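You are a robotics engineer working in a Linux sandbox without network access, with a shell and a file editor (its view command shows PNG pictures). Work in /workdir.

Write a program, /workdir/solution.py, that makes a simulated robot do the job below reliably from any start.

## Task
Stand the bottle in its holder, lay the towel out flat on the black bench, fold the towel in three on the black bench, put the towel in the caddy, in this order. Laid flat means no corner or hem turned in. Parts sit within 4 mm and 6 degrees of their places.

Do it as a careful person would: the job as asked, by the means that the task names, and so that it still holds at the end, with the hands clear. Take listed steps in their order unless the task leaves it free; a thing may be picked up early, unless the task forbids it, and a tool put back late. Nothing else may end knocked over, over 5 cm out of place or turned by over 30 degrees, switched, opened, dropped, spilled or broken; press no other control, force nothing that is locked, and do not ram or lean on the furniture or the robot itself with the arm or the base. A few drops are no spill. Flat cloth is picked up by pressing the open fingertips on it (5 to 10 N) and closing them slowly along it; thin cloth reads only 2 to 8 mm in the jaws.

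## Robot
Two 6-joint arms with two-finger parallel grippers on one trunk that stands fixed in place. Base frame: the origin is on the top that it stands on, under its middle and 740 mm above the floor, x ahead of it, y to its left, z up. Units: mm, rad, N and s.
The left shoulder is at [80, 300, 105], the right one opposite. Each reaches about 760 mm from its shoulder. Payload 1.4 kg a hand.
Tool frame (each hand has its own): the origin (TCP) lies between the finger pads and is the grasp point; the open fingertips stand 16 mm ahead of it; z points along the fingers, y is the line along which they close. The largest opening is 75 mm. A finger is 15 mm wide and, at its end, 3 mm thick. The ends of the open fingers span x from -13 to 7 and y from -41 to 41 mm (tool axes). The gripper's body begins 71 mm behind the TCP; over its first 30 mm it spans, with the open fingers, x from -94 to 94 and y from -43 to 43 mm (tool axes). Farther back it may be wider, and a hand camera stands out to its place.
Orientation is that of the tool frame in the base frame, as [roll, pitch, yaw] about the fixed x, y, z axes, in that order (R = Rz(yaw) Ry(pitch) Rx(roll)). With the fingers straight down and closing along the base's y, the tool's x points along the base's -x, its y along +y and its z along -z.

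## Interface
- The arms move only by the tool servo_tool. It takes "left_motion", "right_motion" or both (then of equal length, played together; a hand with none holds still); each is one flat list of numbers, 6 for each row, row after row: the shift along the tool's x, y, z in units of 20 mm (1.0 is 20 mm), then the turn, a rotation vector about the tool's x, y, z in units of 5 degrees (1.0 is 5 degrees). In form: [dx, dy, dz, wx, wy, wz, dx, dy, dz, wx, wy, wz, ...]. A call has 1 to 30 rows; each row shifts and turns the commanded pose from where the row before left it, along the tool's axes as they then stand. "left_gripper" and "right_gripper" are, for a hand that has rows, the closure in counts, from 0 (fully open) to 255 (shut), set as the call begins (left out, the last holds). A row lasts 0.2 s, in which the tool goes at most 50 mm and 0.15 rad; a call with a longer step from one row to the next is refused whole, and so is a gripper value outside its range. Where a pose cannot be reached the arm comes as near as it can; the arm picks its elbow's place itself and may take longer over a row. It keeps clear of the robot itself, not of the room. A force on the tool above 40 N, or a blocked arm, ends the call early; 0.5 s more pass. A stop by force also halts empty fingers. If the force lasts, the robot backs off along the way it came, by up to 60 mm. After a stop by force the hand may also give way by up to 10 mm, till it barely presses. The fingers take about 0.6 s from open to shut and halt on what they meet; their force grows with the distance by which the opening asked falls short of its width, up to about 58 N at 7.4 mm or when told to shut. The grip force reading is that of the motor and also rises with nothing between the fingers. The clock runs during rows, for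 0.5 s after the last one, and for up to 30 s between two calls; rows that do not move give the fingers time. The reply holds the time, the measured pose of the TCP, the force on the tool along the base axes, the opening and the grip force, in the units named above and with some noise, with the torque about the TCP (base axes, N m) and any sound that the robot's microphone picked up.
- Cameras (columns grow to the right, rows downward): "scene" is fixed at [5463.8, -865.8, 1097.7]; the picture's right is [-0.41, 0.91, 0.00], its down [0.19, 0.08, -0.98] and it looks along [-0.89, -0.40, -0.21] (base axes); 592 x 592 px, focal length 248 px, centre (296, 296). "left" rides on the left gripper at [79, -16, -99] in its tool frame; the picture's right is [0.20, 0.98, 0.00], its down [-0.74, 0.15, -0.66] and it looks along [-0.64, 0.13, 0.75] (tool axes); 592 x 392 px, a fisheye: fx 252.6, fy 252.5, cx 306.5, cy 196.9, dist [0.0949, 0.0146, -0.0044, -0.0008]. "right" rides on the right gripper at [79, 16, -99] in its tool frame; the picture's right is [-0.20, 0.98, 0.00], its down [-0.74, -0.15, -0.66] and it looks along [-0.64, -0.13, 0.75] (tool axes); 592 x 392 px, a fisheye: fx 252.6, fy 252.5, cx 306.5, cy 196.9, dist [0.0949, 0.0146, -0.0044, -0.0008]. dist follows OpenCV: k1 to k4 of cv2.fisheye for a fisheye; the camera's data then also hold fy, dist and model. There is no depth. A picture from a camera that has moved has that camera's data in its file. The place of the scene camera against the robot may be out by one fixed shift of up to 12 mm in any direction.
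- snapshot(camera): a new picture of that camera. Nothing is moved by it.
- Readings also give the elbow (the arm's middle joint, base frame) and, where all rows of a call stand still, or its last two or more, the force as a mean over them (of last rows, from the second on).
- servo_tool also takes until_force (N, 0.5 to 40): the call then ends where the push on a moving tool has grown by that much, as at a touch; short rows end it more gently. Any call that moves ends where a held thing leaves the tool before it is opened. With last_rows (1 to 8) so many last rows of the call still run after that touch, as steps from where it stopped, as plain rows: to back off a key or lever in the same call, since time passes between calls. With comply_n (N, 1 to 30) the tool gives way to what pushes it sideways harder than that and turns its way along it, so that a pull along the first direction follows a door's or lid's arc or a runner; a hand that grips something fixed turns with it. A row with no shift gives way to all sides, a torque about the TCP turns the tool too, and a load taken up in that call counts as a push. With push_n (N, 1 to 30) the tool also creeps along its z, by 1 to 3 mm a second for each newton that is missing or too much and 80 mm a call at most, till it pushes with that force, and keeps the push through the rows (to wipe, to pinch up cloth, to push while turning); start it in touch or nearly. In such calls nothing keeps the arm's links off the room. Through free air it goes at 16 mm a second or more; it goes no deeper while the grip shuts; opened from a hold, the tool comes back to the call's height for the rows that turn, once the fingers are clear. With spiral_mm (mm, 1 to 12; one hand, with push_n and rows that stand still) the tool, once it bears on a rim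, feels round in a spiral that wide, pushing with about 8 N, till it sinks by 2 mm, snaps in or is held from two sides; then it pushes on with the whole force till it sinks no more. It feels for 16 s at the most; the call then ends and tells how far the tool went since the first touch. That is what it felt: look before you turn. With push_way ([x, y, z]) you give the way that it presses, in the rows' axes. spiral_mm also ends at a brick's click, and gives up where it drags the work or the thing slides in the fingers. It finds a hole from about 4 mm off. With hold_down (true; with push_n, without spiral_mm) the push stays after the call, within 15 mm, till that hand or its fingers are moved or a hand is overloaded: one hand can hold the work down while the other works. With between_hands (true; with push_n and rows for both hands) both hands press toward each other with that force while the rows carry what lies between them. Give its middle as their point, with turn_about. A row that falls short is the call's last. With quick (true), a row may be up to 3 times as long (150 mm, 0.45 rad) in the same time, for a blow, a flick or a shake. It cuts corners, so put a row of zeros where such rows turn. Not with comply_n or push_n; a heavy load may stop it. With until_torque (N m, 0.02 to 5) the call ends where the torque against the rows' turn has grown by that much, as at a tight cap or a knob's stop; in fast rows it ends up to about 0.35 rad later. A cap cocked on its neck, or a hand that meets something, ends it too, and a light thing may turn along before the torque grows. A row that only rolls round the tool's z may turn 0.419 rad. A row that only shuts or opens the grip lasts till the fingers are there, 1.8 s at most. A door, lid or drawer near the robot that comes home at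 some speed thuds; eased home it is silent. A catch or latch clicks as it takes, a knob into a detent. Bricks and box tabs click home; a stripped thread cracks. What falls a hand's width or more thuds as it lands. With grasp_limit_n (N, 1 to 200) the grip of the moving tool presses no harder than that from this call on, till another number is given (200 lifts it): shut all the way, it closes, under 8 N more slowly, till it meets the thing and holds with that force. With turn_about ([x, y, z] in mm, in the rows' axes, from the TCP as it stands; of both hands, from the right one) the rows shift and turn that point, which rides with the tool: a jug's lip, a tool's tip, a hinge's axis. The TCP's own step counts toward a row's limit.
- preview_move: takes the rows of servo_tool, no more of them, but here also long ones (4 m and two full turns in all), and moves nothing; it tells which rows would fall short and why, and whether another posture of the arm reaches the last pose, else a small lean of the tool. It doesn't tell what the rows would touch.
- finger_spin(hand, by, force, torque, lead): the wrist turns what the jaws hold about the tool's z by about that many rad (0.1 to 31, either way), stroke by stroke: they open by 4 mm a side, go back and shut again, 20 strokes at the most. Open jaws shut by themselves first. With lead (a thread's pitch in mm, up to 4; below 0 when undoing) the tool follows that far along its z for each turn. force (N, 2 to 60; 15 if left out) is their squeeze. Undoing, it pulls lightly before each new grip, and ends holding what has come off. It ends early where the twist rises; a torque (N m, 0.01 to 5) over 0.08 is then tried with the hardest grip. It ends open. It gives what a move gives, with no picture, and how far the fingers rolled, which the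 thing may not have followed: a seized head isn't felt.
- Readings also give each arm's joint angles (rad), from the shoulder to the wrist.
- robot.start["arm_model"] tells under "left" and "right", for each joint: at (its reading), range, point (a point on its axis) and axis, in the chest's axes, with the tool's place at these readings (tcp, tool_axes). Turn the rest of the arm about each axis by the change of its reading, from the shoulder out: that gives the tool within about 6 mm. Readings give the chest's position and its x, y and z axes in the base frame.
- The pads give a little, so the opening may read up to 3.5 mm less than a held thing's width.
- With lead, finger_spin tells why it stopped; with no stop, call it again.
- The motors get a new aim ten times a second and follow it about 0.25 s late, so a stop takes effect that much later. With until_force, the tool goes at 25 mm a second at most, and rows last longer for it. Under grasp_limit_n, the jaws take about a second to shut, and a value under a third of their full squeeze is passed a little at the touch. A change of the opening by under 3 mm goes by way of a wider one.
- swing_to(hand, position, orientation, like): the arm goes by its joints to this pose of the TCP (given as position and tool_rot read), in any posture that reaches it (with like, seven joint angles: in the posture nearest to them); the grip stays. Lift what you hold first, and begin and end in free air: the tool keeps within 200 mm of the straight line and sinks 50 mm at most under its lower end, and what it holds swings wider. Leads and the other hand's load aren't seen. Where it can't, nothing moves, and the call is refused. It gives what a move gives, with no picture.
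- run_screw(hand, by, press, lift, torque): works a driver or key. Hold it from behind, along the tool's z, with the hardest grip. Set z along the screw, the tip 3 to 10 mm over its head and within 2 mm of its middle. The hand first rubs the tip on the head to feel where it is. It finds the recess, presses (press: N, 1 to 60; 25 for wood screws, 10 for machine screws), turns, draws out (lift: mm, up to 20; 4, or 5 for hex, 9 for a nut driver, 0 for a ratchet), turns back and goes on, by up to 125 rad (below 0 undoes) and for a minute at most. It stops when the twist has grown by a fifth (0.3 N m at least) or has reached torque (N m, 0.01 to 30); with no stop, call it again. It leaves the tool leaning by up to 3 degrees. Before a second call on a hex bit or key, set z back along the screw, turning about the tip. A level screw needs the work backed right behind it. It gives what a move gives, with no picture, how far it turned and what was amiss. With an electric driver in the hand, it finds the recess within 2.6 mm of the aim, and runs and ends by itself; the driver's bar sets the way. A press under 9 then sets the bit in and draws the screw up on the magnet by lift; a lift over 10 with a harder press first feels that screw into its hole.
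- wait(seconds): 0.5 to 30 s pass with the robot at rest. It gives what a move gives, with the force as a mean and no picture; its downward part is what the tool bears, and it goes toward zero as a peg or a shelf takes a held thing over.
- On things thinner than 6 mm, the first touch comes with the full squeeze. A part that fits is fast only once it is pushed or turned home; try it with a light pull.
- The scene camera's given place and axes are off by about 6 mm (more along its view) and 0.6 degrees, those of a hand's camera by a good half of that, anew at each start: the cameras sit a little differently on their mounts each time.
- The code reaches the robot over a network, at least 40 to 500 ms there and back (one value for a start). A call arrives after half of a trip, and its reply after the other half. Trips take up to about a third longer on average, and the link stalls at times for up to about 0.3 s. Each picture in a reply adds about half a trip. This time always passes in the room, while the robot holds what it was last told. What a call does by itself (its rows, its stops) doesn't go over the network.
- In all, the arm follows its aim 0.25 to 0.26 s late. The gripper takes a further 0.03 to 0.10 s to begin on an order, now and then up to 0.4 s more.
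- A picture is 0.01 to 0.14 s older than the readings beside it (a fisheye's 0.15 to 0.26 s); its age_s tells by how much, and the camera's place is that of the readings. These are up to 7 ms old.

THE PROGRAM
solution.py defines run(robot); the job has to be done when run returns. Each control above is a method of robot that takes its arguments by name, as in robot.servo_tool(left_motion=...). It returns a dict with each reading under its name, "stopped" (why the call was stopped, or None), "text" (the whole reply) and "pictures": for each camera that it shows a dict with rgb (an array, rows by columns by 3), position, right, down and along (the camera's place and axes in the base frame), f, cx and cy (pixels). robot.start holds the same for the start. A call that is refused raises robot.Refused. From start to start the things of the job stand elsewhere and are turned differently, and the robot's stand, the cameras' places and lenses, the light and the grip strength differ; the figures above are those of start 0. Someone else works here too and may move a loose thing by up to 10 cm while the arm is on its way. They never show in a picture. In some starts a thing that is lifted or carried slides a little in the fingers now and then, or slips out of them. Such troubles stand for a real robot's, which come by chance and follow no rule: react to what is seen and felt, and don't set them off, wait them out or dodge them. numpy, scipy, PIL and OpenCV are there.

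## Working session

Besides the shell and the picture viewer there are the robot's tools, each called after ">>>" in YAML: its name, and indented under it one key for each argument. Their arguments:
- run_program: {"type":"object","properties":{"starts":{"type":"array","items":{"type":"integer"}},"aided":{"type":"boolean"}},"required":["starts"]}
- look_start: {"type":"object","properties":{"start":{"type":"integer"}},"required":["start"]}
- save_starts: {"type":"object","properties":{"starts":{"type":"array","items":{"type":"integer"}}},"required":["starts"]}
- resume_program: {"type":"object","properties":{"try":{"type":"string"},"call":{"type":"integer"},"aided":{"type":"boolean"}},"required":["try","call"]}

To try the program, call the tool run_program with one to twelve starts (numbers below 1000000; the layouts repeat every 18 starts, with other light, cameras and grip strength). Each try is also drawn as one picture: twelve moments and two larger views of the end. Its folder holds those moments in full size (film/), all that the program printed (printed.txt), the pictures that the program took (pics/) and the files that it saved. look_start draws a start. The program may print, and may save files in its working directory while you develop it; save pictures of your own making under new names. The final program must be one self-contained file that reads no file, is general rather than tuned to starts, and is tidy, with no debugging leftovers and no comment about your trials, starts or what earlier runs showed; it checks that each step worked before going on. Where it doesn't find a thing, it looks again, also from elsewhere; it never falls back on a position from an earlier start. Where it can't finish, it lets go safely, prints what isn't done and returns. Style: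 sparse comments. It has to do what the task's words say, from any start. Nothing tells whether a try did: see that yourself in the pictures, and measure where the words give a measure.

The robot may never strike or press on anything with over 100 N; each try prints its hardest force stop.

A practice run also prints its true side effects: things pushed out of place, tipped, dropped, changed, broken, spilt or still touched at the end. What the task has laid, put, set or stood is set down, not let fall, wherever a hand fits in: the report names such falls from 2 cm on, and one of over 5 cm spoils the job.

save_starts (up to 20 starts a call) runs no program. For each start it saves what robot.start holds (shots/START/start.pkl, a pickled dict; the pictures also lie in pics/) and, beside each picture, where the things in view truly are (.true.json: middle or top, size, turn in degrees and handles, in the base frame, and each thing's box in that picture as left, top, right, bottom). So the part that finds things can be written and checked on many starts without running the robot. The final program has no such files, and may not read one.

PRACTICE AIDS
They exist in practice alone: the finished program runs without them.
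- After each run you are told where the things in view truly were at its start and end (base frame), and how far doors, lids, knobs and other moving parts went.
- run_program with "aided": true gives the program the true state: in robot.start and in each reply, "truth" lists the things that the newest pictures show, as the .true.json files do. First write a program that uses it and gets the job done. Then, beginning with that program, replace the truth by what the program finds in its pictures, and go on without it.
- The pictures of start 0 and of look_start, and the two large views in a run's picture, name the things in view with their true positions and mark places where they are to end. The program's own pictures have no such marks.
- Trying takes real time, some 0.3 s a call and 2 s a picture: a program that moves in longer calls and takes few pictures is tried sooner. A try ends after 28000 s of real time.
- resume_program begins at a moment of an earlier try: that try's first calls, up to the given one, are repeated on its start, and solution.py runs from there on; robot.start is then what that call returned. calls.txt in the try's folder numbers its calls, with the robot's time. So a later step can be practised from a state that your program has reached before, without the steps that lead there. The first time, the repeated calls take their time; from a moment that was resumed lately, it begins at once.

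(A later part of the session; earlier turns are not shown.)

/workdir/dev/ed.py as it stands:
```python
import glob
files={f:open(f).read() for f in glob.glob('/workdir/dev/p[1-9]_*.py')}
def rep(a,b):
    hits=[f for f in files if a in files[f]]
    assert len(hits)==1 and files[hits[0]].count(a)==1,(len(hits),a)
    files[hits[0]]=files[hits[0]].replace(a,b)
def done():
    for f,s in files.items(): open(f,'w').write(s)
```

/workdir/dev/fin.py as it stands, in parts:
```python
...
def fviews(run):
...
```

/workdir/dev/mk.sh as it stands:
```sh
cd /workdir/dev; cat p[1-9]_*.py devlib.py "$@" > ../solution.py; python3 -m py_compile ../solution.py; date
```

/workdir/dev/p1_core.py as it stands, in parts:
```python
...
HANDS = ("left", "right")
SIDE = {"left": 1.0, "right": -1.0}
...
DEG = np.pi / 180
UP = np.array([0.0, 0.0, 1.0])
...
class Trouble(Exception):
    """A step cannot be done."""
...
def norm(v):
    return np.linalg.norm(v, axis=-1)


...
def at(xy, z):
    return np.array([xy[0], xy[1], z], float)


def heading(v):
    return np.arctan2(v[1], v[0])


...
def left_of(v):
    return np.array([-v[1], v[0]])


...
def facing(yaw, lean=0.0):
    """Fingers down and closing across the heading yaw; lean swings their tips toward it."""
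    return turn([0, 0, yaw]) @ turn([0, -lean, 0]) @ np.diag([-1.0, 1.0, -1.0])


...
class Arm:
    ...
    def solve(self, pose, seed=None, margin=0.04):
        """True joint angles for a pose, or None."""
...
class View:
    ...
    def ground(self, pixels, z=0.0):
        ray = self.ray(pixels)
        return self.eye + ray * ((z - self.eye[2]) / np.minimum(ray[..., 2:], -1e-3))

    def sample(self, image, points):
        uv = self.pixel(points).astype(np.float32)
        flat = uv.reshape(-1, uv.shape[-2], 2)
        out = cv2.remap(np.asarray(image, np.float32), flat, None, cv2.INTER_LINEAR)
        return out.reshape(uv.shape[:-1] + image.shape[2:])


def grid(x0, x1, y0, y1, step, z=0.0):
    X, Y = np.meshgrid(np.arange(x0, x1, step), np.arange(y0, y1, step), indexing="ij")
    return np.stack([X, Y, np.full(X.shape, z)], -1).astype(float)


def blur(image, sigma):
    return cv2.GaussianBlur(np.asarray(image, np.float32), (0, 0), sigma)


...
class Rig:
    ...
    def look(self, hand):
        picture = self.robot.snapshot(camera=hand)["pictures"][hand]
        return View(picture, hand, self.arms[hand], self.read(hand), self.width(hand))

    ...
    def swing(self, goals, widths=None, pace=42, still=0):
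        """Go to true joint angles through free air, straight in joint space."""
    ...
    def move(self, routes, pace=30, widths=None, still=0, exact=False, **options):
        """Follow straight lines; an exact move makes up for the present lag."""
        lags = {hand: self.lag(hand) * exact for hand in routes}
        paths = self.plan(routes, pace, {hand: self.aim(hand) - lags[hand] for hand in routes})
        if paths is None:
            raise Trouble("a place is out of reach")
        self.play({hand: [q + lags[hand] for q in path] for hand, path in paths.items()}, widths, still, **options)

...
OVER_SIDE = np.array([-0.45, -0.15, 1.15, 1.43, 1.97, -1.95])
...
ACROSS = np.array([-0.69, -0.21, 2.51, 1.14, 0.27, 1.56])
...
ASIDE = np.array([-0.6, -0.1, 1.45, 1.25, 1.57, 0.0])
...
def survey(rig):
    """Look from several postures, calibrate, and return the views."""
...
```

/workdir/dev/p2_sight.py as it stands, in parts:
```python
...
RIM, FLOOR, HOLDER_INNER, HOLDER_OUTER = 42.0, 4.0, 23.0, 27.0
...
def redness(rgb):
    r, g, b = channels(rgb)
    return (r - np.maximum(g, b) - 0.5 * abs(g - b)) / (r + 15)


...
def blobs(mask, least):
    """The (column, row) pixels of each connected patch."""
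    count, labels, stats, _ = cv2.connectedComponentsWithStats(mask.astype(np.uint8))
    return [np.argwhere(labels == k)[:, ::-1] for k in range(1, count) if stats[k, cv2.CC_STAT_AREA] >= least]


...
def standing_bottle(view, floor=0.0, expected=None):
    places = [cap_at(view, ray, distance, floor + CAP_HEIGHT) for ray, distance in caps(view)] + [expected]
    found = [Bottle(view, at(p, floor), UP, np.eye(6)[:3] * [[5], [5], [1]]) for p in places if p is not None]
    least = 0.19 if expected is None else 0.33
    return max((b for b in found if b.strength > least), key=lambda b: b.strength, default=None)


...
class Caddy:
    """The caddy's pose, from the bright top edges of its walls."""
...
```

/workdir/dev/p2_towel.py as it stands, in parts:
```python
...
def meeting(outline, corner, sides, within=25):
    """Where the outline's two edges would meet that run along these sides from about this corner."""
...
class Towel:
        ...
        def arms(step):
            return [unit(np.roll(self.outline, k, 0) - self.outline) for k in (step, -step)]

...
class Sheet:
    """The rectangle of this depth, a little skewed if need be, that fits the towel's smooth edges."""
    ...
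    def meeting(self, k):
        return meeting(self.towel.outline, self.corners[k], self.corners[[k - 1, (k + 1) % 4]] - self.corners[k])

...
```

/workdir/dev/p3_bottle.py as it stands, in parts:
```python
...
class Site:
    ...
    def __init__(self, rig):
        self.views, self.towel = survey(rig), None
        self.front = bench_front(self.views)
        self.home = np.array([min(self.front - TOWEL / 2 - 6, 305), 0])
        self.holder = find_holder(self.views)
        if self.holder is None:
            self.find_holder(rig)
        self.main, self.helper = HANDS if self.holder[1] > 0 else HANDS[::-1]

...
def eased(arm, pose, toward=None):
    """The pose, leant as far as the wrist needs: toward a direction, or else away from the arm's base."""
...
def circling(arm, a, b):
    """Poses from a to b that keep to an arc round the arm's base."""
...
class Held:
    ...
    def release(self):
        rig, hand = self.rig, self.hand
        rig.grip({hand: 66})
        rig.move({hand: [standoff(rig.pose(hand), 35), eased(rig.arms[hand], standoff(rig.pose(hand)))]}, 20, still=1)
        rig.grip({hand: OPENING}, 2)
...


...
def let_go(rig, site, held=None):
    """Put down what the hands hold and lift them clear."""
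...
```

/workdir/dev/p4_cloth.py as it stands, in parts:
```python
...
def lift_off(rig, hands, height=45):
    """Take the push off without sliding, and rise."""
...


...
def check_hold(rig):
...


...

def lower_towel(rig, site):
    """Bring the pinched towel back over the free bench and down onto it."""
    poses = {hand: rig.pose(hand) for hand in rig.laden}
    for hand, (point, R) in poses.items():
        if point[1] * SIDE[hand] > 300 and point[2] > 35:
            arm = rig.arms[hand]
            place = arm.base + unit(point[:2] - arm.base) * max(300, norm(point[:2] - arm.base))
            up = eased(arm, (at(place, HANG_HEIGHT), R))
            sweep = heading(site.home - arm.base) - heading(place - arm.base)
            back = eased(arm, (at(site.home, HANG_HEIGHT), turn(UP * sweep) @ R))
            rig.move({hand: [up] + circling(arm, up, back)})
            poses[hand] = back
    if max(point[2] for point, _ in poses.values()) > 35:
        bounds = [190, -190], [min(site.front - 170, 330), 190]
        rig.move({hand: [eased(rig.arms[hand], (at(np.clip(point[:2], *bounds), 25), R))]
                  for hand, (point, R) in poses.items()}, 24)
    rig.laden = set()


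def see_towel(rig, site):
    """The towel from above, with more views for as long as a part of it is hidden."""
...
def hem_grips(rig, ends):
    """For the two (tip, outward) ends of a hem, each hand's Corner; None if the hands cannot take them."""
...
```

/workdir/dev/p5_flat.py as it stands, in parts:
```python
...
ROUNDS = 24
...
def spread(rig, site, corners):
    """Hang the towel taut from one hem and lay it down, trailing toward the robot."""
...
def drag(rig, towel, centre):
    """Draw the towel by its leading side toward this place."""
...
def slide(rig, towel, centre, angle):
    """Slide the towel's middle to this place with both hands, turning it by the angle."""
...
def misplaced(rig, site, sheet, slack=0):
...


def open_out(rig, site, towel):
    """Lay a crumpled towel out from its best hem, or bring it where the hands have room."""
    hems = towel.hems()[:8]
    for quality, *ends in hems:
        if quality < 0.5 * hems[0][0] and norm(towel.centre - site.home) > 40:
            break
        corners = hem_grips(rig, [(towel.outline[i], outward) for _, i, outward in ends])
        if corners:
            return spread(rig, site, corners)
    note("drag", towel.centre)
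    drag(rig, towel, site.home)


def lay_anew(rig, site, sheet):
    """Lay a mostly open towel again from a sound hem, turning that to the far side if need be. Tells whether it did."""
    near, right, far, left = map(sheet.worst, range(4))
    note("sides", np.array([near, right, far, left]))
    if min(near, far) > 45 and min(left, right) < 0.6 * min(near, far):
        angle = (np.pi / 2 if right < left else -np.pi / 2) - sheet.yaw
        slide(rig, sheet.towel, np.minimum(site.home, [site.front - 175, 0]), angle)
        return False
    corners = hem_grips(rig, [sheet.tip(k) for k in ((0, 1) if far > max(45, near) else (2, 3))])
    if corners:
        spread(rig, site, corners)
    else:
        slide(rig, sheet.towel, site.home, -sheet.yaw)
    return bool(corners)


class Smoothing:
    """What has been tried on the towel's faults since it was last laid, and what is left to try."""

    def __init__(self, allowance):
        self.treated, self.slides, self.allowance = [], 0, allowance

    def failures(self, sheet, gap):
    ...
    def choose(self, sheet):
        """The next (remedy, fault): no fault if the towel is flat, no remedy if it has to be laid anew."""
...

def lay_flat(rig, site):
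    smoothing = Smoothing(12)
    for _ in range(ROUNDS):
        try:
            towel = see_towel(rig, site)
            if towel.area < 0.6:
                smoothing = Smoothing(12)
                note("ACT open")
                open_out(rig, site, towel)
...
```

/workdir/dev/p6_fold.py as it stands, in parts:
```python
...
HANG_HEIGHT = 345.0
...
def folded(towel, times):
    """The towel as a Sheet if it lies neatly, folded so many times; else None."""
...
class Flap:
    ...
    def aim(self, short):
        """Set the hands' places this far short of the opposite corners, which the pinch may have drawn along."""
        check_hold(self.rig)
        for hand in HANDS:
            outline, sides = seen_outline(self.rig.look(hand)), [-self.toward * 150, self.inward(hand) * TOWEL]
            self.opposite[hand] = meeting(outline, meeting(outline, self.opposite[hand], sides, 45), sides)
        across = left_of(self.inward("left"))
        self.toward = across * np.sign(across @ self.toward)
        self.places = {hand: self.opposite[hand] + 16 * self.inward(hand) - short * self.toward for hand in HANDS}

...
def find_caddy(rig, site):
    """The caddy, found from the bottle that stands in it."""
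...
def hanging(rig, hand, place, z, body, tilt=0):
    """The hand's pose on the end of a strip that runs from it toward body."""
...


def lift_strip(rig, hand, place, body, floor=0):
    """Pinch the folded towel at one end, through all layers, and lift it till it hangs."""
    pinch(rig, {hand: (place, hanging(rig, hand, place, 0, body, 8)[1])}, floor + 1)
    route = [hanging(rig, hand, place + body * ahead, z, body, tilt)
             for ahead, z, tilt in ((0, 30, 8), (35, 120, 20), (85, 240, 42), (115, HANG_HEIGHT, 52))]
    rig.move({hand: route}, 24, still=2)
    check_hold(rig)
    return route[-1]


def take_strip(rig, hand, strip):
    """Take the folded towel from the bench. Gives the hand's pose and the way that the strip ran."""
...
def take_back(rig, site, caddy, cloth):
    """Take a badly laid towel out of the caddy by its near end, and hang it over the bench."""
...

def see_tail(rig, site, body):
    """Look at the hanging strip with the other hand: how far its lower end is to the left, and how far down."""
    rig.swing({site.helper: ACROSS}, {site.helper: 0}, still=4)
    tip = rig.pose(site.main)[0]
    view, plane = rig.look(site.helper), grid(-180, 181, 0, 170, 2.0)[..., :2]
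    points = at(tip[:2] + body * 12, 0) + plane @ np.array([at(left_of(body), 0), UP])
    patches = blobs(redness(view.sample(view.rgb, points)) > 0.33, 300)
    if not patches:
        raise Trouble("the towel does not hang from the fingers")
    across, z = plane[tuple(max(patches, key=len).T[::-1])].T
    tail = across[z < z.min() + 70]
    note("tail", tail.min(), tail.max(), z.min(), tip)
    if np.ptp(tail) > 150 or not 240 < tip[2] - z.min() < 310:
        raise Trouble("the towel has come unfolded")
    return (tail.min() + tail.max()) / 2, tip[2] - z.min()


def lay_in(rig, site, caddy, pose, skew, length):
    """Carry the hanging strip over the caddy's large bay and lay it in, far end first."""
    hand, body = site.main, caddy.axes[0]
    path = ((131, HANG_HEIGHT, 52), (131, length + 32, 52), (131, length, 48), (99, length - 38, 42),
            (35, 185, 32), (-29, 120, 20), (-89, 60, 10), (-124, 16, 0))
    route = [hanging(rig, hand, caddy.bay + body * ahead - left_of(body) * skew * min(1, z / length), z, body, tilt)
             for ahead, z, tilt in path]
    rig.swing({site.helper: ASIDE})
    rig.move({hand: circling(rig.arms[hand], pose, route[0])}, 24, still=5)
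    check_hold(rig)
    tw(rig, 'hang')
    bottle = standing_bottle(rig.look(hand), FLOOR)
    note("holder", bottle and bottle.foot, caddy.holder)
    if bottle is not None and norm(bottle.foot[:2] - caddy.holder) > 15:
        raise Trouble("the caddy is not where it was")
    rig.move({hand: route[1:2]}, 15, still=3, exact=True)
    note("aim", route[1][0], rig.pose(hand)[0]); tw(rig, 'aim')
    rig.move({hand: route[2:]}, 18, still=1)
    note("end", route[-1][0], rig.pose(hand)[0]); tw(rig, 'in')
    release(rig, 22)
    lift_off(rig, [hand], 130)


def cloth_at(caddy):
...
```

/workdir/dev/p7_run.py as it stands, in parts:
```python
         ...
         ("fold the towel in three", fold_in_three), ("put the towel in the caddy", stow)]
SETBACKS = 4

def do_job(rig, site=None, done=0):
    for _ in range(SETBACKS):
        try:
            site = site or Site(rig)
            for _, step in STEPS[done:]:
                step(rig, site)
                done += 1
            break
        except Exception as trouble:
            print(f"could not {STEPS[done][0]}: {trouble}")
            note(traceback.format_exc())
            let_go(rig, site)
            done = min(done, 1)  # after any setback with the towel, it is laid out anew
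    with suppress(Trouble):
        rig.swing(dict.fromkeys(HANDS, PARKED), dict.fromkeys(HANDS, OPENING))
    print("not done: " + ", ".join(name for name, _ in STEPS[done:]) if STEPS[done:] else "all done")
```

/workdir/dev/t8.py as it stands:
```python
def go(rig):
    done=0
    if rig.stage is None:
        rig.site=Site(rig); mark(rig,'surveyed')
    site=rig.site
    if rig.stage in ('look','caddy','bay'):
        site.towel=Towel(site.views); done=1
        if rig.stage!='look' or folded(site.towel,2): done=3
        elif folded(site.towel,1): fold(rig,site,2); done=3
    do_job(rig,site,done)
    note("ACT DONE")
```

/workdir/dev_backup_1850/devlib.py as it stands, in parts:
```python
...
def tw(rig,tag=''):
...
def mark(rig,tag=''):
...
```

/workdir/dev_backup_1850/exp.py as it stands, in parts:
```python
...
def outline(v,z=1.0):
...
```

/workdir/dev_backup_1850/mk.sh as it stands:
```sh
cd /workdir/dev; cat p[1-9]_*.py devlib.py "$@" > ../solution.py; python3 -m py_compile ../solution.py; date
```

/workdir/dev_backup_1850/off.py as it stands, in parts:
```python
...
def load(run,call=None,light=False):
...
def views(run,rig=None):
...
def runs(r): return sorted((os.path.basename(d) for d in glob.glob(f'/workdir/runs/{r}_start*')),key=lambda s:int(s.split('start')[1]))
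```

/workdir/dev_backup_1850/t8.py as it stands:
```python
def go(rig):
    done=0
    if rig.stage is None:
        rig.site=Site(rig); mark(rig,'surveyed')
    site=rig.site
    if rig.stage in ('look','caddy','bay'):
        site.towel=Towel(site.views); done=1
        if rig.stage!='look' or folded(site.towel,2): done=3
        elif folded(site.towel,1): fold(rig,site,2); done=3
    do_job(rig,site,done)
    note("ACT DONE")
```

```bash
cd /workdir/dev
python3 - <<'E'
from ed import *
s=files['/workdir/dev/p5_flat.py']
i=s.index('def open_out'); j=s.index('def lay_anew')
s=s[:i]+'''def open_out(rig, site, towel, misses):
    """Lay a crumpled towel out from its best hem that has not just failed, or bring it where the hands have room."""
    hems, away = towel.hems()[misses:8], norm(towel.centre - site.home)
    for quality, *ends in hems:
        if (quality < 0.5 * hems[0][0] and away > 40) or (misses and away > 100):
            break
        corners = hem_grips(rig, [(towel.outline[i], outward) for _, i, outward in ends])
        if corners:
            return spread(rig, site, corners)
    note("drag", towel.centre)
    drag(rig, towel, site.home)


'''+s[j:]
i=s.index('def lay_flat')
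s=s[:i].rstrip('\n')+'''

    def advance(self, rig, site, sheet):
        """Do the next thing that the towel needs. Tells whether it needed nothing."""
        remedy, gap = self.choose(sheet)
        if gap and not remedy:
            note("ACT again", round(gap.depth))
            if lay_anew(rig, site, sheet):
                self.treated, self.slides, self.allowance = [], 0, min(16, self.allowance + 2)
        elif self.slides < 3 and misplaced(rig, site, sheet, 15 if gap else 0):
            self.slides += 1
            note("ACT slide", sheet.centre, round(sheet.yaw / DEG))
            slide(rig, sheet.towel, site.home + sheet.towel.centre - sheet.centre, -sheet.yaw)
        elif gap:
            note("ACT", remedy.__name__.split("_")[0], round(gap.depth), gap.edge)
            self.treated.append((gap.edge - sheet.centre, gap.depth))
            remedy(rig, sheet, gap)
        else:
            note("ACT flat")
            return True
        return False


def lay_flat(rig, site):
    smoothing, misses = Smoothing(), 0
    for _ in range(ROUNDS):
        try:
            towel = see_towel(rig, site)
            if misses == 3:  # left as it lies, the towel would lead to the same miss again
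                note("ACT stir")
                slide(rig, towel, site.home, 15 * DEG)
            elif towel.area < 0.6:
                smoothing = Smoothing()
                note("ACT open")
                open_out(rig, site, towel, misses)
            elif smoothing.advance(rig, site, Sheet(towel)):
                return
            misses = 0
        except Trouble as trouble:
            print("laying the towel out:", trouble)
            let_go(rig, site)
            misses += 1
            if misses > 5:
                break
    raise Trouble("the towel does not lie flat")
'''
files['/workdir/dev/p5_flat.py']=s
rep('''    def __init__(self, allowance):
        self.treated, self.slides, self.allowance = [], 0, allowance
''','''    def __init__(self):
        self.treated, self.slides, self.allowance = [], 0, 12
''')
rep('''        rig.move({hand: [eased(rig.arms[hand], (at(np.clip(point[:2], *bounds), 25), R))]
                  for hand, (point, R) in poses.items()}, 24)
''','''        lows = {hand: (at(np.clip(point[:2], *bounds), 25), R) for hand, (point, R) in poses.items()}
        try:
            rig.move({hand: [eased(rig.arms[hand], low)] for hand, low in lows.items()}, 24)
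        except Trouble:
            rig.swing({hand: upright_joints(rig.arms[hand], point) for hand, (point, _) in lows.items()}, pace=24)
''')
rep('''def lower_towel(rig, site):''','''def upright_joints(arm, point):
    return arm.solve(eased(arm, (point, facing(heading(point[:2] - arm.base), 10 * DEG))))


def lower_towel(rig, site):''')
# stowing
rep("""hanging(rig, hand, place, 0, body, 8)[1])}, floor + 1)""","""hanging(rig, hand, place, 0, body, 7)[1])}, floor + 1)""")
rep("((0, 30, 8), (35","((0, 30, 7), (35")
s=files['/workdir/dev/p6_fold.py']
i=s.index('def see_tail')
s=s[:i]+'''def see_tail(rig, site, body):
    """Look at the hanging strip with the other hand, and tell how far its lower end is to the left."""
    rig.swing({site.helper: ACROSS}, {site.helper: 0}, still=4)
    tip = rig.pose(site.main)[0]
    view, plane = rig.look(site.helper), grid(-180, 181, 0, 170, 2.0)[..., :2]
    points = at(tip[:2] + body * 12, 0) + plane @ np.array([at(left_of(body), 0), UP])
    patches = blobs(redness(view.sample(view.rgb, points)) > 0.33, 300)
    if not patches:
        raise Trouble("the towel does not hang from the fingers")
    across, z = plane[tuple(max(patches, key=len).T[::-1])].T
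    tail = across[z < z.min() + 70]
    note("tail", tail.min(), tail.max(), z.min(), tip)
    if np.ptp(tail) > 125 or not 240 < tip[2] - z.min() < 325:
        raise Trouble("the towel has come unfolded")
    return (tail.min() + tail.max()) / 2


def lay_in(rig, site, caddy, pose, skew):
    """Draw the hanging strip over the large bay's far wall, which takes out any twist, and lay it in."""
    hand, body = site.main, caddy.axes[0]
    path = ((197, HANG_HEIGHT, 52), (192, 292, 52), (160, 275, 52), (118, 268, 48), (62, 228, 42),
            (0, 165, 30), (-58, 100, 18), (-106, 45, 8), (-130, 16, 0))
    route = [hanging(rig, hand, caddy.bay + body * ahead - left_of(body) * skew * min(1, z / 275), z, body, tilt)
             for ahead, z, tilt in path]
    rig.swing({site.helper: ASIDE})
    rig.move({hand: circling(rig.arms[hand], pose, route[0])}, 24, still=5)
    check_hold(rig)
    tw(rig, 'hang')
    bottle = standing_bottle(rig.look(hand), FLOOR)
    note("holder", bottle and bottle.foot, caddy.holder)
    if bottle is not None and norm(bottle.foot[:2] - caddy.holder) > 15:
        raise Trouble("the caddy is not where it was")
    rig.move({hand: route[1:2]}, 15, still=3, exact=True)
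    note("aim", route[1][0], rig.pose(hand)[0]); tw(rig, 'aim')
    rig.move({hand: route[2:]}, 15, still=1)
    note("end", route[-1][0], rig.pose(hand)[0]); tw(rig, 'in')
    release(rig, 22)
    lift_off(rig, [hand], 130)


def cloth_at(caddy):
    """Points of the towel in and round the caddy's large bay, along and across it."""
    view = caddy.view
    red = np.vstack(blobs((redness(blur(view.rgb, 0.7)) > 0.36) & view.free, 200) + [np.zeros((0, 2))])
    points = (view.ground(red, FLOOR + 8)[:, :2] - caddy.bay) @ caddy.axes.T
    return points[(abs(points) < [260, 150]).all(1)]


def fills_bay(cloth):
    """Whether these points are those of a neat strip that lies within the bay's walls."""
    low, high = np.percentile(cloth, [0.2, 99.8], 0)
    box = cv2.minAreaRect(cloth.astype(np.float32))
    width, length = sorted(box[1])
    ragged = max(norm(cloth - corner).min() for corner in cv2.boxPoints(box))
    note("bay", low, high, round(length), round(width), round(ragged))
    return (np.maximum(-low, high) < [176, 82]).all() and length > 270 and 70 < width < 135 and ragged < 30


def stow(rig, site):
    """Put the folded towel into the caddy. If it lies badly twice, it is brought back to the bench."""
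    laid = 0
    for tries in range(6):
        caddy = find_caddy(rig, site)
        cloth = cloth_at(caddy)
        site.in_caddy = len(cloth) > 500
        tw(rig, 'look'); mark(rig, 'bay' if site.in_caddy else 'caddy')
        if site.in_caddy and fills_bay(cloth):
            return
        strip = not site.in_caddy and folded(see_towel(rig, site) if tries else site.towel, 2)
        if tries == 5 or not (site.in_caddy or strip):
            break
        try:
            note("ACT stow" if strip else "ACT back")
            pose, body = take_strip(rig, site.main, strip) if strip else take_back(rig, site, caddy, cloth)
            tw(rig, 'lifted')
            if laid == 2:
                raise Trouble("the towel has to be folded anew")
            lay_in(rig, site, caddy, pose, see_tail(rig, site, body))
            laid += 1
        except Trouble as trouble:
            print("stowing:", trouble)
            let_go(rig, site)
    raise Trouble("the towel does not lie folded in the caddy")
'''
files['/workdir/dev/p6_fold.py']=s
rep("self.views, self.towel = survey(rig), None","self.views, self.towel, self.in_caddy = survey(rig), None, False")
rep('''            done = min(done, 1)  # after any setback with the towel, it is laid out anew
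''','''            if done and not site.in_caddy:  # after a setback on the bench, the towel is laid out anew
                done = 1
''')
rep("SETBACKS = 4","SETBACKS = 8")
rep('''            self.opposite[hand] = meeting(outline, meeting(outline, self.opposite[hand], sides, 45), sides)
''','''            note("moved", hand, meeting(outline, meeting(outline, self.opposite[hand], sides, 45), sides) - self.opposite[hand]); tw(self.rig, 'aim')
            self.opposite[hand] = meeting(outline, meeting(outline, self.opposite[hand], sides, 45), sides)
''')
done()
E
grep -h moved ../runs/071*/notes.txt | cut -d' ' -f4- | tr '\n' ' '
cat > q.py <<'E'
from fin import *
def note(*a): print(*a,end=' ')
import off
for run in runs('071')+runs('069')+runs('075')+runs('077'):
    if '105' in run: continue
    V=fviews(run) if run[:3]=='075' else views(run,load(run,light=True))
    v=[v for v in V if abs(v.read-OVER_SIDE)[1:].max()<0.15][-1]
    off.note=note
    print(run,off.fills_bay(cloth_at(Caddy(v,standing_bottle(v,FLOOR).foot[:2]))))
for hand in HANDS:
    a=v.arm if v.hand==hand else [w for w in V if w.hand==hand][0].arm
    for bay in ((315,600),(265,600),(135,600),(265,500),(215,550),(185,600)):
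        class R_: arms={hand:a}
        path = ((197, HANG_HEIGHT, 52), (192, 292, 52), (160, 275, 52), (118, 268, 48), (62, 228, 42),(0, 165, 30), (-58, 100, 18), (-106, 45, 8), (-130, 16, 0))
        b=np.array([1.,0]); print(hand,bay,[round(np.arccos(-hanging(R_,hand,np.array(bay)*[1,SIDE[hand]]+b*x+[0,s],z,b,t)[1][2,2])/DEG) for s in (-45,45) for x,z,t in path])
E
python3 q.py
```

```text
left [-1.2  1.5] right [-8.4  4.2] left [ 7.4 -6.9] right [ 3.4 -3.9] left [-6.9 -5.8] right [-11.1  -5.9] left [ 9.9 -2. ] right [8.2 2.6] left [-11.7   0.2] right [-13.   -0.1] left [13.5 -4.2] right [17.3 -4.3] left [-12.6  -5.9] right [-16.5  -4.1] left [10.6 -0.3] right [ 5.2 -1.3] left [-17.    2.4] right [2.4 5.4] left [17.9  4.9] right [ 9.5 11. ] left [-12.3  -4. ] right [-13.5  -4. ] left [10.7  0.5] right [ 6.8 -0.9] left [-14.   6.] right [-5.1  1.2] left [16.  2.] right [10.5  4.9] left [-10.3   3.1] right [-0.7 -1.8] left [21.6  1.5] right [12.8 -4.6] left [-10.6  -8.9] right [-13.2  -6.3] left [-15.6  -6.3] right [-16.1  -2.6] left [16.5 -2.9] right [9.9 0.3] left [-13.5   2. ] right [-4.5 -5.5] left [20.9  8.2] right [9.8 2.5] left [-15.7  -2.8] right [-10.5  -0. ] left [14.8  1.7] right [9.  0.6] left [-8.3 -1.7] right [-6.1 -1. ] left [12.9 -2.2] right [9.7 0.3] left [-8.2  2. ] right [-6.9  2.3] left [16.3 -0.8] right [19.3 -0.4] bay [-143.  -32.] [142.4  71.5] 293 105 17 071_start6 True
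bay [-147.4  -47. ] [141.  58.] 294 99 18 071_start7 True
bay [-154.8  -40.8] [135.8  79.3] 306 102 23 071_start8 True
bay [-145.2  -40.8] [142.4  65.3] 293 105 11 071_start10 True
bay [-148.2  -52.4] [148.8  59.9] 301 112 16 071_start11 True
bay [-144.4  -44.4] [142.2  58. ] 293 104 20 071_start13 True
bay [-150.6  -44.5] [136.  58.] 292 102 15 071_start14 True
bay [-149.3  -41.1] [148.2  61. ] 303 102 23 071_start15 True
bay [-143.3  -63.9] [145.1  43.6] 294 97 26 071_start18 True
bay [-148.3  -60.8] [148.2  35. ] 302 97 9 071_start20 True
bay [-152.9  -53.9] [136.4  51.7] 296 108 12 071_start21 True
bay [-145.   -52.4] [148.2  74.7] 297 114 13 071_start22 True
bay [-136.5 -109.8] [170.7 -20.5] 316 88 31 069_start12 False
bay [-134.   -37.7] [160.5  75.4] 301 114 18 075_start100 True
bay [-136.6  -51.1] [140.8  61.7] 287 110 47 075_start101 False
bay [-139.3  -57.1] [158.5  55.6] 303 107 26 075_start102 True
bay [-143.7  -32.2] [153.6  76.8] 303 100 10 075_start103 True
bay [-143.3  -53.5] [136.8  74.5] 287 116 34 075_start104 False
bay [-137.3  -50.6] [148.3  77.3] 293 131 23 075_start106 True
bay [-156.2  -40.8] [146.9  76.5] 310 103 21 075_start107 True
bay [-147.7  -49.5] [144.4  62.7] 297 103 10 075_start108 True
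bay [-142.3  -36.8] [154.8  72. ] 302 101 16 075_start109 True
bay [-144.2  -78.6] [153.8  44.1] 307 117 23 075_start110 True
bay [-149.4  -47.3] [142.3  70.5] 297 105 11 075_start111 True
bay [-156.4  -67.1] [143.9  43.1] 306 104 15 077_start7 True
left (315, 600) [61, 52, 52, 48, 42, 30, 18, 8, 0, 76, 64, 58, 54, 42, 30, 18, 8, 0]
left (265, 600) [55, 52, 52, 48, 42, 30, 18, 8, 0, 70, 58, 55, 51, 42, 30, 18, 8, 0]
left (135, 600) [58, 52, 52, 51, 67, 52, 18, 8, 0, 67, 58, 58, 66, 66, 52, 18, 8, 0]
left (265, 500) [52, 52, 52, 48, 42, 30, 18, 8, 0, 55, 52, 52, 48, 42, 30, 18, 8, 0]
left (215, 550) [52, 52, 52, 48, 42, 30, 18, 8, 0, 58, 52, 52, 48, 42, 30, 18, 8, 0]
left (185, 600) [55, 52, 52, 48, 42, 30, 18, 8, 0, 67, 55, 52, 54, 54, 39, 18, 8, 0]
right (315, 600) [76, 64, 58, 54, 42, 30, 18, 8, 0, 61, 52, 52, 48, 42, 30, 18, 8, 0]
right (265, 600) [70, 58, 55, 51, 42, 30, 18, 8, 0, 55, 52, 52, 48, 42, 30, 18, 8, 0]
right (135, 600) [67, 58, 58, 66, 66, 52, 18, 8, 0, 55, 52, 52, 51, 65, 30, 18, 8, 0]
right (265, 500) [55, 52, 52, 48, 42, 30, 18, 8, 0, 52, 52, 52, 48, 42, 30, 18, 8, 0]
right (215, 550) [58, 52, 52, 48, 42, 30, 18, 8, 0, 52, 52, 52, 48, 42, 30, 18, 8, 0]
right (185, 600) [67, 55, 52, 54, 51, 36, 18, 8, 0, 52, 52, 52, 48, 42, 30, 18, 8, 0]
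```

```bash
cd /workdir/dev; sh mk.sh t8.py
```

```text
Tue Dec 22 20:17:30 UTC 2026
```

>>> run_program:
  starts: [105,101,104,110,100,106,112,113,114,115,116,117]
  aided: true

```text
start 105: the program ran to its end; ended at 2933 s after 1464 calls; force stops 0; side effects: care towel on the floor; picture: runs/078_start105/film.png
truly, at the start (base frame, mm): lens cleaner bottle middle [230.0, -159.0, 53.0], turned -171.0 degrees; towel middle [292.0, -13.0, 14.0], its own corners [[322.0, -58.0, 8.0], [373.0, -3.0, 1.0], [187.0, 24.0, 1.0], [182.0, -121.0, 1.0]], 37% lying open; black bench top [125.0, 300.0, 0.0], turned 90.0 degrees; caddy top [265.0, 600.0, 4.0], turned 90.0 degrees; caddy middle [265.0, 630.0, 21.0], turned 90.0 degrees
truly, at the end (base frame, mm): lens cleaner bottle middle [304.0, 707.0, 57.0], turned -40.0 degrees; towel middle [372.0, -464.0, -724.0], its own corners [[385.0, -352.0, -739.0], [341.0, -393.0, -739.0], [276.0, -510.0, -730.0], [260.0, -466.0, -739.0]], 25% lying open; black bench top [125.0, 300.0, 0.0], turned 90.0 degrees; caddy top [265.0, 599.0, 4.0], turned 90.0 degrees
could not lay the towel out flat: the towel does not lie flat
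could not fold the towel in three: the towel is not neatly folded
laying the towel out: an edge of the towel is out of reach
laying the towel out: an edge of the towel is out of reach
laying the towel out: a place is out of reach
could not fold the towel in three: the towel is not neatly folded
laying the towel out: a place is out of reach
could not fold the towel in three: the towel is not neatly folded
laying the towel out: the towel is not in the fingers
laying the towel out: the towel is not to be seen on the bench
laying the towel out: the towel is not to be seen on the bench
laying the towel out: the towel is not to be seen on the bench
laying the towel out: the towel is not to be seen on the bench
laying the towel out: the towel is not to be seen on the bench
could not lay the towel out flat: the towel does not lie flat
laying the towel out: the towel is not to be seen on the bench
laying the towel out: the towel is not to be seen on the bench
laying the towel out: the towel is not to be seen on the bench
laying the towel out: the towel is not to be seen on the bench
laying the towel out: the towel is not to be seen on the bench
laying the towel out: the towel is not to be seen on the bench
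could not lay the towel out flat: the towel does not lie flat
laying the towel out: the towel is not to be seen on the bench
laying the towel out: the towel is not to be seen on the bench
laying the towel out: the towel is not to be seen on the bench
laying the towel out: the towel is not to be seen on the bench
laying the towel out: the towel is not to be seen on the bench
laying the towel out: the towel is not to be seen on the bench
could not lay the towel out flat: the towel does not lie flat
laying the towel out: the towel is not to be seen on the bench
laying the towel out: the towel is not to be seen on the bench
laying the towel out: the towel is not to be seen on the bench
laying the towel out: the towel is not to be seen on the bench
laying the towel out: the towel is not to be seen on the bench
laying the towel out: the towel is not to be seen on the bench
could not lay the towel out flat: the towel does not lie flat
not done: lay the towel out flat, fold the towel in three, put the towel in the caddy

start 101: the program ran to its end; ended at 522 s after 241 calls; force stops 0; side effects: none; picture: runs/078_start101/film.png
truly, at the start (base frame, mm): towel middle [300.0, 84.0, 14.0], its own corners [[340.0, 62.0, 1.0], [380.0, 117.0, 1.0], [195.0, 112.0, 1.0], [205.0, -46.0, 1.0]], 36% lying open; caddy top [265.0, 600.0, 4.0], turned 90.0 degrees; caddy middle [265.0, 630.0, 21.0], turned 90.0 degrees
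truly, at the end (base frame, mm): lens cleaner bottle middle [305.0, 708.0, 57.0], turned -76.0 degrees; towel middle [260.0, 605.0, 8.0], its own corners [[113.0, 639.0, 9.0], [121.0, 557.0, 23.0], [402.0, 552.0, 18.0], [404.0, 651.0, 17.0]], 36% lying open; black bench top [125.0, 300.0, 0.0], turned 90.0 degrees; caddy top [265.0, 600.0, 4.0], turned 90.0 degrees
laying the towel out: an edge of the towel is out of reach
laying the towel out: an edge of the towel is out of reach
all done

start 104: the program ran to its end; ended at 442 s after 216 calls; force stops 0; side effects: none; picture: runs/078_start104/film.png
truly, at the start (base frame, mm): towel middle [289.0, 92.0, 12.0], its own corners [[315.0, 66.0, 1.0], [377.0, 107.0, 1.0], [184.0, 121.0, 1.0], [214.0, -36.0, 1.0]], 41% lying open; black bench top [125.0, 300.0, 0.0], turned 90.0 degrees; caddy top [265.0, 600.0, 4.0], turned 90.0 degrees; caddy middle [265.0, 630.0, 21.0], turned 90.0 degrees
truly, at the end (base frame, mm): lens cleaner bottle middle [304.0, 709.0, 57.0], turned 107.0 degrees; towel middle [259.0, 601.0, 9.0], its own corners [[119.0, 640.0, 15.0], [118.0, 569.0, 17.0], [397.0, 544.0, 13.0], [402.0, 630.0, 14.0]], 34% lying open; black bench top [125.0, 300.0, 0.0], turned 90.0 degrees; caddy top [265.0, 600.0, 4.0], turned 90.0 degrees
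laying the towel out: an edge of the towel is out of reach
laying the towel out: an edge of the towel is out of reach
all done

start 110: the program ran to its end; ended at 970 s after 401 calls; force stops 0; side effects: none; picture: runs/078_start110/film.png
truly, at the start (base frame, mm): lens cleaner bottle middle [423.0, 70.0, 53.0], turned 75.0 degrees; towel middle [119.0, -116.0, 14.0], its own corners [[84.0, -51.0, 1.0], [49.0, -119.0, 1.0], [236.0, -140.0, 1.0], [206.0, -3.0, 1.0]], 35% lying open; black bench top [275.0, -300.0, 0.0], turned -90.0 degrees; caddy top [135.0, -600.0, 4.0], turned -90.0 degrees; caddy middle [135.0, -630.0, 21.0], turned -90.0 degrees
truly, at the end (base frame, mm): lens cleaner bottle middle [95.0, -708.0, 57.0], turned -58.0 degrees; towel middle [103.0, -605.0, 10.0], its own corners [[239.0, -541.0, 15.0], [44.0, -548.0, 11.0], [-33.0, -630.0, 13.0], [240.0, -651.0, 19.0]], 34% lying open
stowing: a place is out of reach
stowing: a place is out of reach
stowing: a place is out of reach
stowing: a place is out of reach
could not put the towel in the caddy: the towel does not lie folded in the caddy
stowing: a place is out of reach
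stowing: a place is out of reach
stowing: a place is out of reach
stowing: a place is out of reach
stowing: a place is out of reach
could not put the towel in the caddy: the towel does not lie folded in the caddy
stowing: a place is out of reach
stowing: a place is out of reach
stowing: a place is out of reach
stowing: a place is out of reach
stowing: a place is out of reach
could not put the towel in the caddy: the towel does not lie folded in the caddy
stowing: a place is out of reach
stowing: a place is out of reach
all done

start 100: the program ran to its end; ended at 461 s after 205 calls; force stops 0; side effects: none; picture: runs/078_start100/film.png
truly, at the start (base frame, mm): towel middle [262.0, 47.0, 19.0], its own corners [[283.0, 6.0, 5.0], [338.0, 62.0, 1.0], [159.0, 78.0, 1.0], [157.0, -60.0, 1.0]], 33% lying open; black bench top [125.0, 300.0, 0.0], turned 90.0 degrees; caddy top [265.0, 600.0, 4.0], turned 90.0 degrees; caddy middle [265.0, 630.0, 21.0], turned 90.0 degrees
truly, at the end (base frame, mm): lens cleaner bottle middle [304.0, 708.0, 57.0], turned -129.0 degrees; towel middle [268.0, 614.0, 9.0], its own corners [[421.0, 662.0, 9.0], [130.0, 626.0, 21.0], [127.0, 557.0, 15.0], [400.0, 582.0, 22.0]], 35% lying open; black bench top [125.0, 300.0, 0.0], turned 90.0 degrees; caddy top [265.0, 600.0, 4.0], turned 90.0 degrees; caddy middle [265.0, 630.0, 21.0], turned 90.0 degrees
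all done

start 106: the program ran to its end; ended at 413 s after 222 calls; force stops 0; side effects: none; picture: runs/078_start106/film.png
truly, at the start (base frame, mm): towel middle [335.0, 38.0, 15.0], its own corners [[373.0, 24.0, 4.0], [407.0, 93.0, 1.0], [232.0, 58.0, 1.0], [259.0, -45.0, 1.0]], 32% lying open; black bench top [125.0, 300.0, 0.0], turned 90.0 degrees; caddy top [265.0, 600.0, 4.0], turned 90.0 degrees; caddy middle [265.0, 630.0, 21.0], turned 90.0 degrees
truly, at the end (base frame, mm): lens cleaner bottle middle [304.0, 707.0, 57.0], turned -39.0 degrees; towel middle [258.0, 602.0, 7.0], its own corners [[123.0, 563.0, 31.0], [112.0, 629.0, 16.0], [403.0, 645.0, 7.0], [399.0, 580.0, 25.0]], 35% lying open; black bench top [125.0, 300.0, 0.0], turned 90.0 degrees; caddy top [265.0, 599.0, 4.0], turned 90.0 degrees
standing the bottle: the holder is not where it was
all done

start 112: the program ran to its end; ended at 347 s after 180 calls; force stops 0; side effects: none; picture: runs/078_start112/film.png
truly, at the start (base frame, mm): lens cleaner bottle middle [220.0, -204.0, 53.0], turned -42.0 degrees; towel middle [311.0, 50.0, 12.0], its own corners [[397.0, -31.0, 1.0], [381.0, 57.0, 1.0], [199.0, 90.0, 1.0], [199.0, -56.0, 1.0]], 40% lying open; black bench top [175.0, 250.0, 0.0], turned 90.0 degrees; caddy top [315.0, 550.0, 4.0], turned 90.0 degrees; caddy middle [315.0, 580.0, 21.0], turned 90.0 degrees
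truly, at the end (base frame, mm): lens cleaner bottle middle [354.0, 658.0, 57.0], turned 80.0 degrees; towel middle [313.0, 561.0, 8.0], its own corners [[460.0, 620.0, 9.0], [183.0, 576.0, 10.0], [166.0, 516.0, 15.0], [453.0, 538.0, 22.0]], 35% lying open; black bench top [175.0, 250.0, 0.0], turned 90.0 degrees; caddy top [315.0, 550.0, 4.0], turned 90.0 degrees; caddy middle [315.0, 580.0, 21.0], turned 90.0 degrees
all done

start 113: the program ran to its end; ended at 381 s after 186 calls; force stops 0; side effects: none; picture: runs/078_start113/film.png
truly, at the start (base frame, mm): lens cleaner bottle middle [422.0, 44.0, 53.0], turned -133.0 degrees; towel middle [147.0, -73.0, 16.0], its own corners [[115.0, -23.0, 3.0], [58.0, -72.0, 1.0], [248.0, -126.0, 1.0], [253.0, 22.0, 2.0]], 34% lying open; black bench top [275.0, -300.0, 0.0], turned -90.0 degrees; caddy middle [135.0, -630.0, 21.0], turned -90.0 degrees
truly, at the end (base frame, mm): lens cleaner bottle middle [94.0, -709.0, 57.0], turned 100.0 degrees; towel middle [125.0, -592.0, 8.0], its own corners [[275.0, -632.0, 10.0], [-15.0, -627.0, 15.0], [-23.0, -553.0, 24.0], [256.0, -527.0, 5.0]], 36% lying open
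all done

start 114: the program ran to its end; ended at 621 s after 258 calls; force stops 0; side effects: none; picture: runs/078_start114/film.png
truly, at the start (base frame, mm): towel middle [366.0, -135.0, 15.0], its own corners [[430.0, -158.0, 12.0], [433.0, -81.0, 1.0], [221.0, -106.0, 1.0], [310.0, -275.0, 2.0]], 33% lying open; black bench top [175.0, 150.0, 0.0], turned 90.0 degrees; caddy top [315.0, 450.0, 4.0], turned 90.0 degrees; caddy middle [315.0, 480.0, 21.0], turned 90.0 degrees
truly, at the end (base frame, mm): lens cleaner bottle middle [359.0, 559.0, 57.0], turned -6.0 degrees; towel middle [316.0, 453.0, 9.0], its own corners [[446.0, 374.0, 17.0], [167.0, 407.0, 14.0], [177.0, 489.0, 9.0], [467.0, 481.0, 21.0]], 43% lying open; black bench top [175.0, 150.0, 0.0], turned 90.0 degrees; caddy top [320.0, 449.0, 4.0], turned 90.0 degrees; caddy middle [319.0, 480.0, 21.0], turned 90.0 degrees
standing the bottle: a move was stopped (stopped in row 4 (right hand): the held thing left the tool; the commanded pose is now the measured one)
laying the towel out: a place is out of reach
all done

start 115: the program ran to its end; ended at 469 s after 213 calls; force stops 0; side effects: none; picture: runs/078_start115/film.png
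truly, at the start (base frame, mm): towel middle [239.0, -34.0, 13.0], its own corners [[261.0, -75.0, 6.0], [328.0, -27.0, 1.0], [154.0, 84.0, 3.0], [114.0, -118.0, 1.0]], 34% lying open; black bench top [75.0, 250.0, 0.0], turned 90.0 degrees; caddy top [215.0, 550.0, 4.0], turned 90.0 degrees; caddy middle [215.0, 580.0, 21.0], turned 90.0 degrees
truly, at the end (base frame, mm): lens cleaner bottle middle [254.0, 658.0, 57.0], turned 163.0 degrees; towel middle [215.0, 565.0, 10.0], its own corners [[350.0, 500.0, 21.0], [77.0, 524.0, 29.0], [72.0, 595.0, 21.0], [358.0, 596.0, 14.0]], 37% lying open; black bench top [75.0, 250.0, 0.0], turned 90.0 degrees; caddy top [215.0, 550.0, 4.0], turned 90.0 degrees; caddy middle [215.0, 580.0, 21.0], turned 90.0 degrees
all done

start 116: the program ran to its end; ended at 422 s after 222 calls; force stops 0; side effects: none; picture: runs/078_start116/film.png
truly, at the start (base frame, mm): towel middle [210.0, 61.0, 14.0], its own corners [[244.0, 12.0, 9.0], [291.0, 69.0, 1.0], [102.0, 110.0, 1.0], [118.0, -50.0, 1.0]], 35% lying open; black bench top [125.0, 300.0, 0.0], turned 90.0 degrees; caddy top [265.0, 600.0, 4.0], turned 90.0 degrees; caddy middle [265.0, 630.0, 21.0], turned 90.0 degrees
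truly, at the end (base frame, mm): lens cleaner bottle middle [305.0, 709.0, 57.0], turned 111.0 degrees; towel middle [261.0, 613.0, 9.0], its own corners [[410.0, 660.0, 6.0], [126.0, 639.0, 10.0], [115.0, 560.0, 22.0], [396.0, 593.0, 27.0]], 33% lying open; black bench top [125.0, 300.0, 0.0], turned 90.0 degrees; caddy top [265.0, 600.0, 4.0], turned 90.0 degrees; caddy middle [265.0, 630.0, 21.0], turned 90.0 degrees
all done

start 117: the program ran to its end; ended at 370 s after 189 calls; force stops 0; side effects: none; picture: runs/078_start117/film.png
truly, at the start (base frame, mm): lens cleaner bottle middle [123.0, -136.0, 53.0], turned 77.0 degrees; towel middle [326.0, -79.0, 15.0], its own corners [[346.0, -102.0, 1.0], [410.0, -74.0, 1.0], [229.0, -32.0, 1.0], [194.0, -166.0, 1.0]], 36% lying open; black bench top [125.0, 200.0, 0.0], turned 90.0 degrees; caddy top [265.0, 500.0, 4.0], turned 90.0 degrees; caddy middle [265.0, 530.0, 21.0], turned 90.0 degrees
truly, at the end (base frame, mm): lens cleaner bottle middle [304.0, 608.0, 57.0], turned -133.0 degrees; towel middle [261.0, 513.0, 8.0], its own corners [[413.0, 563.0, 7.0], [124.0, 529.0, 6.0], [117.0, 459.0, 26.0], [398.0, 470.0, 10.0]], 35% lying open; black bench top [125.0, 200.0, 0.0], turned 90.0 degrees; caddy top [265.0, 500.0, 4.0], turned 90.0 degrees; caddy middle [265.0, 530.0, 21.0], turned 90.0 degrees
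all done
```

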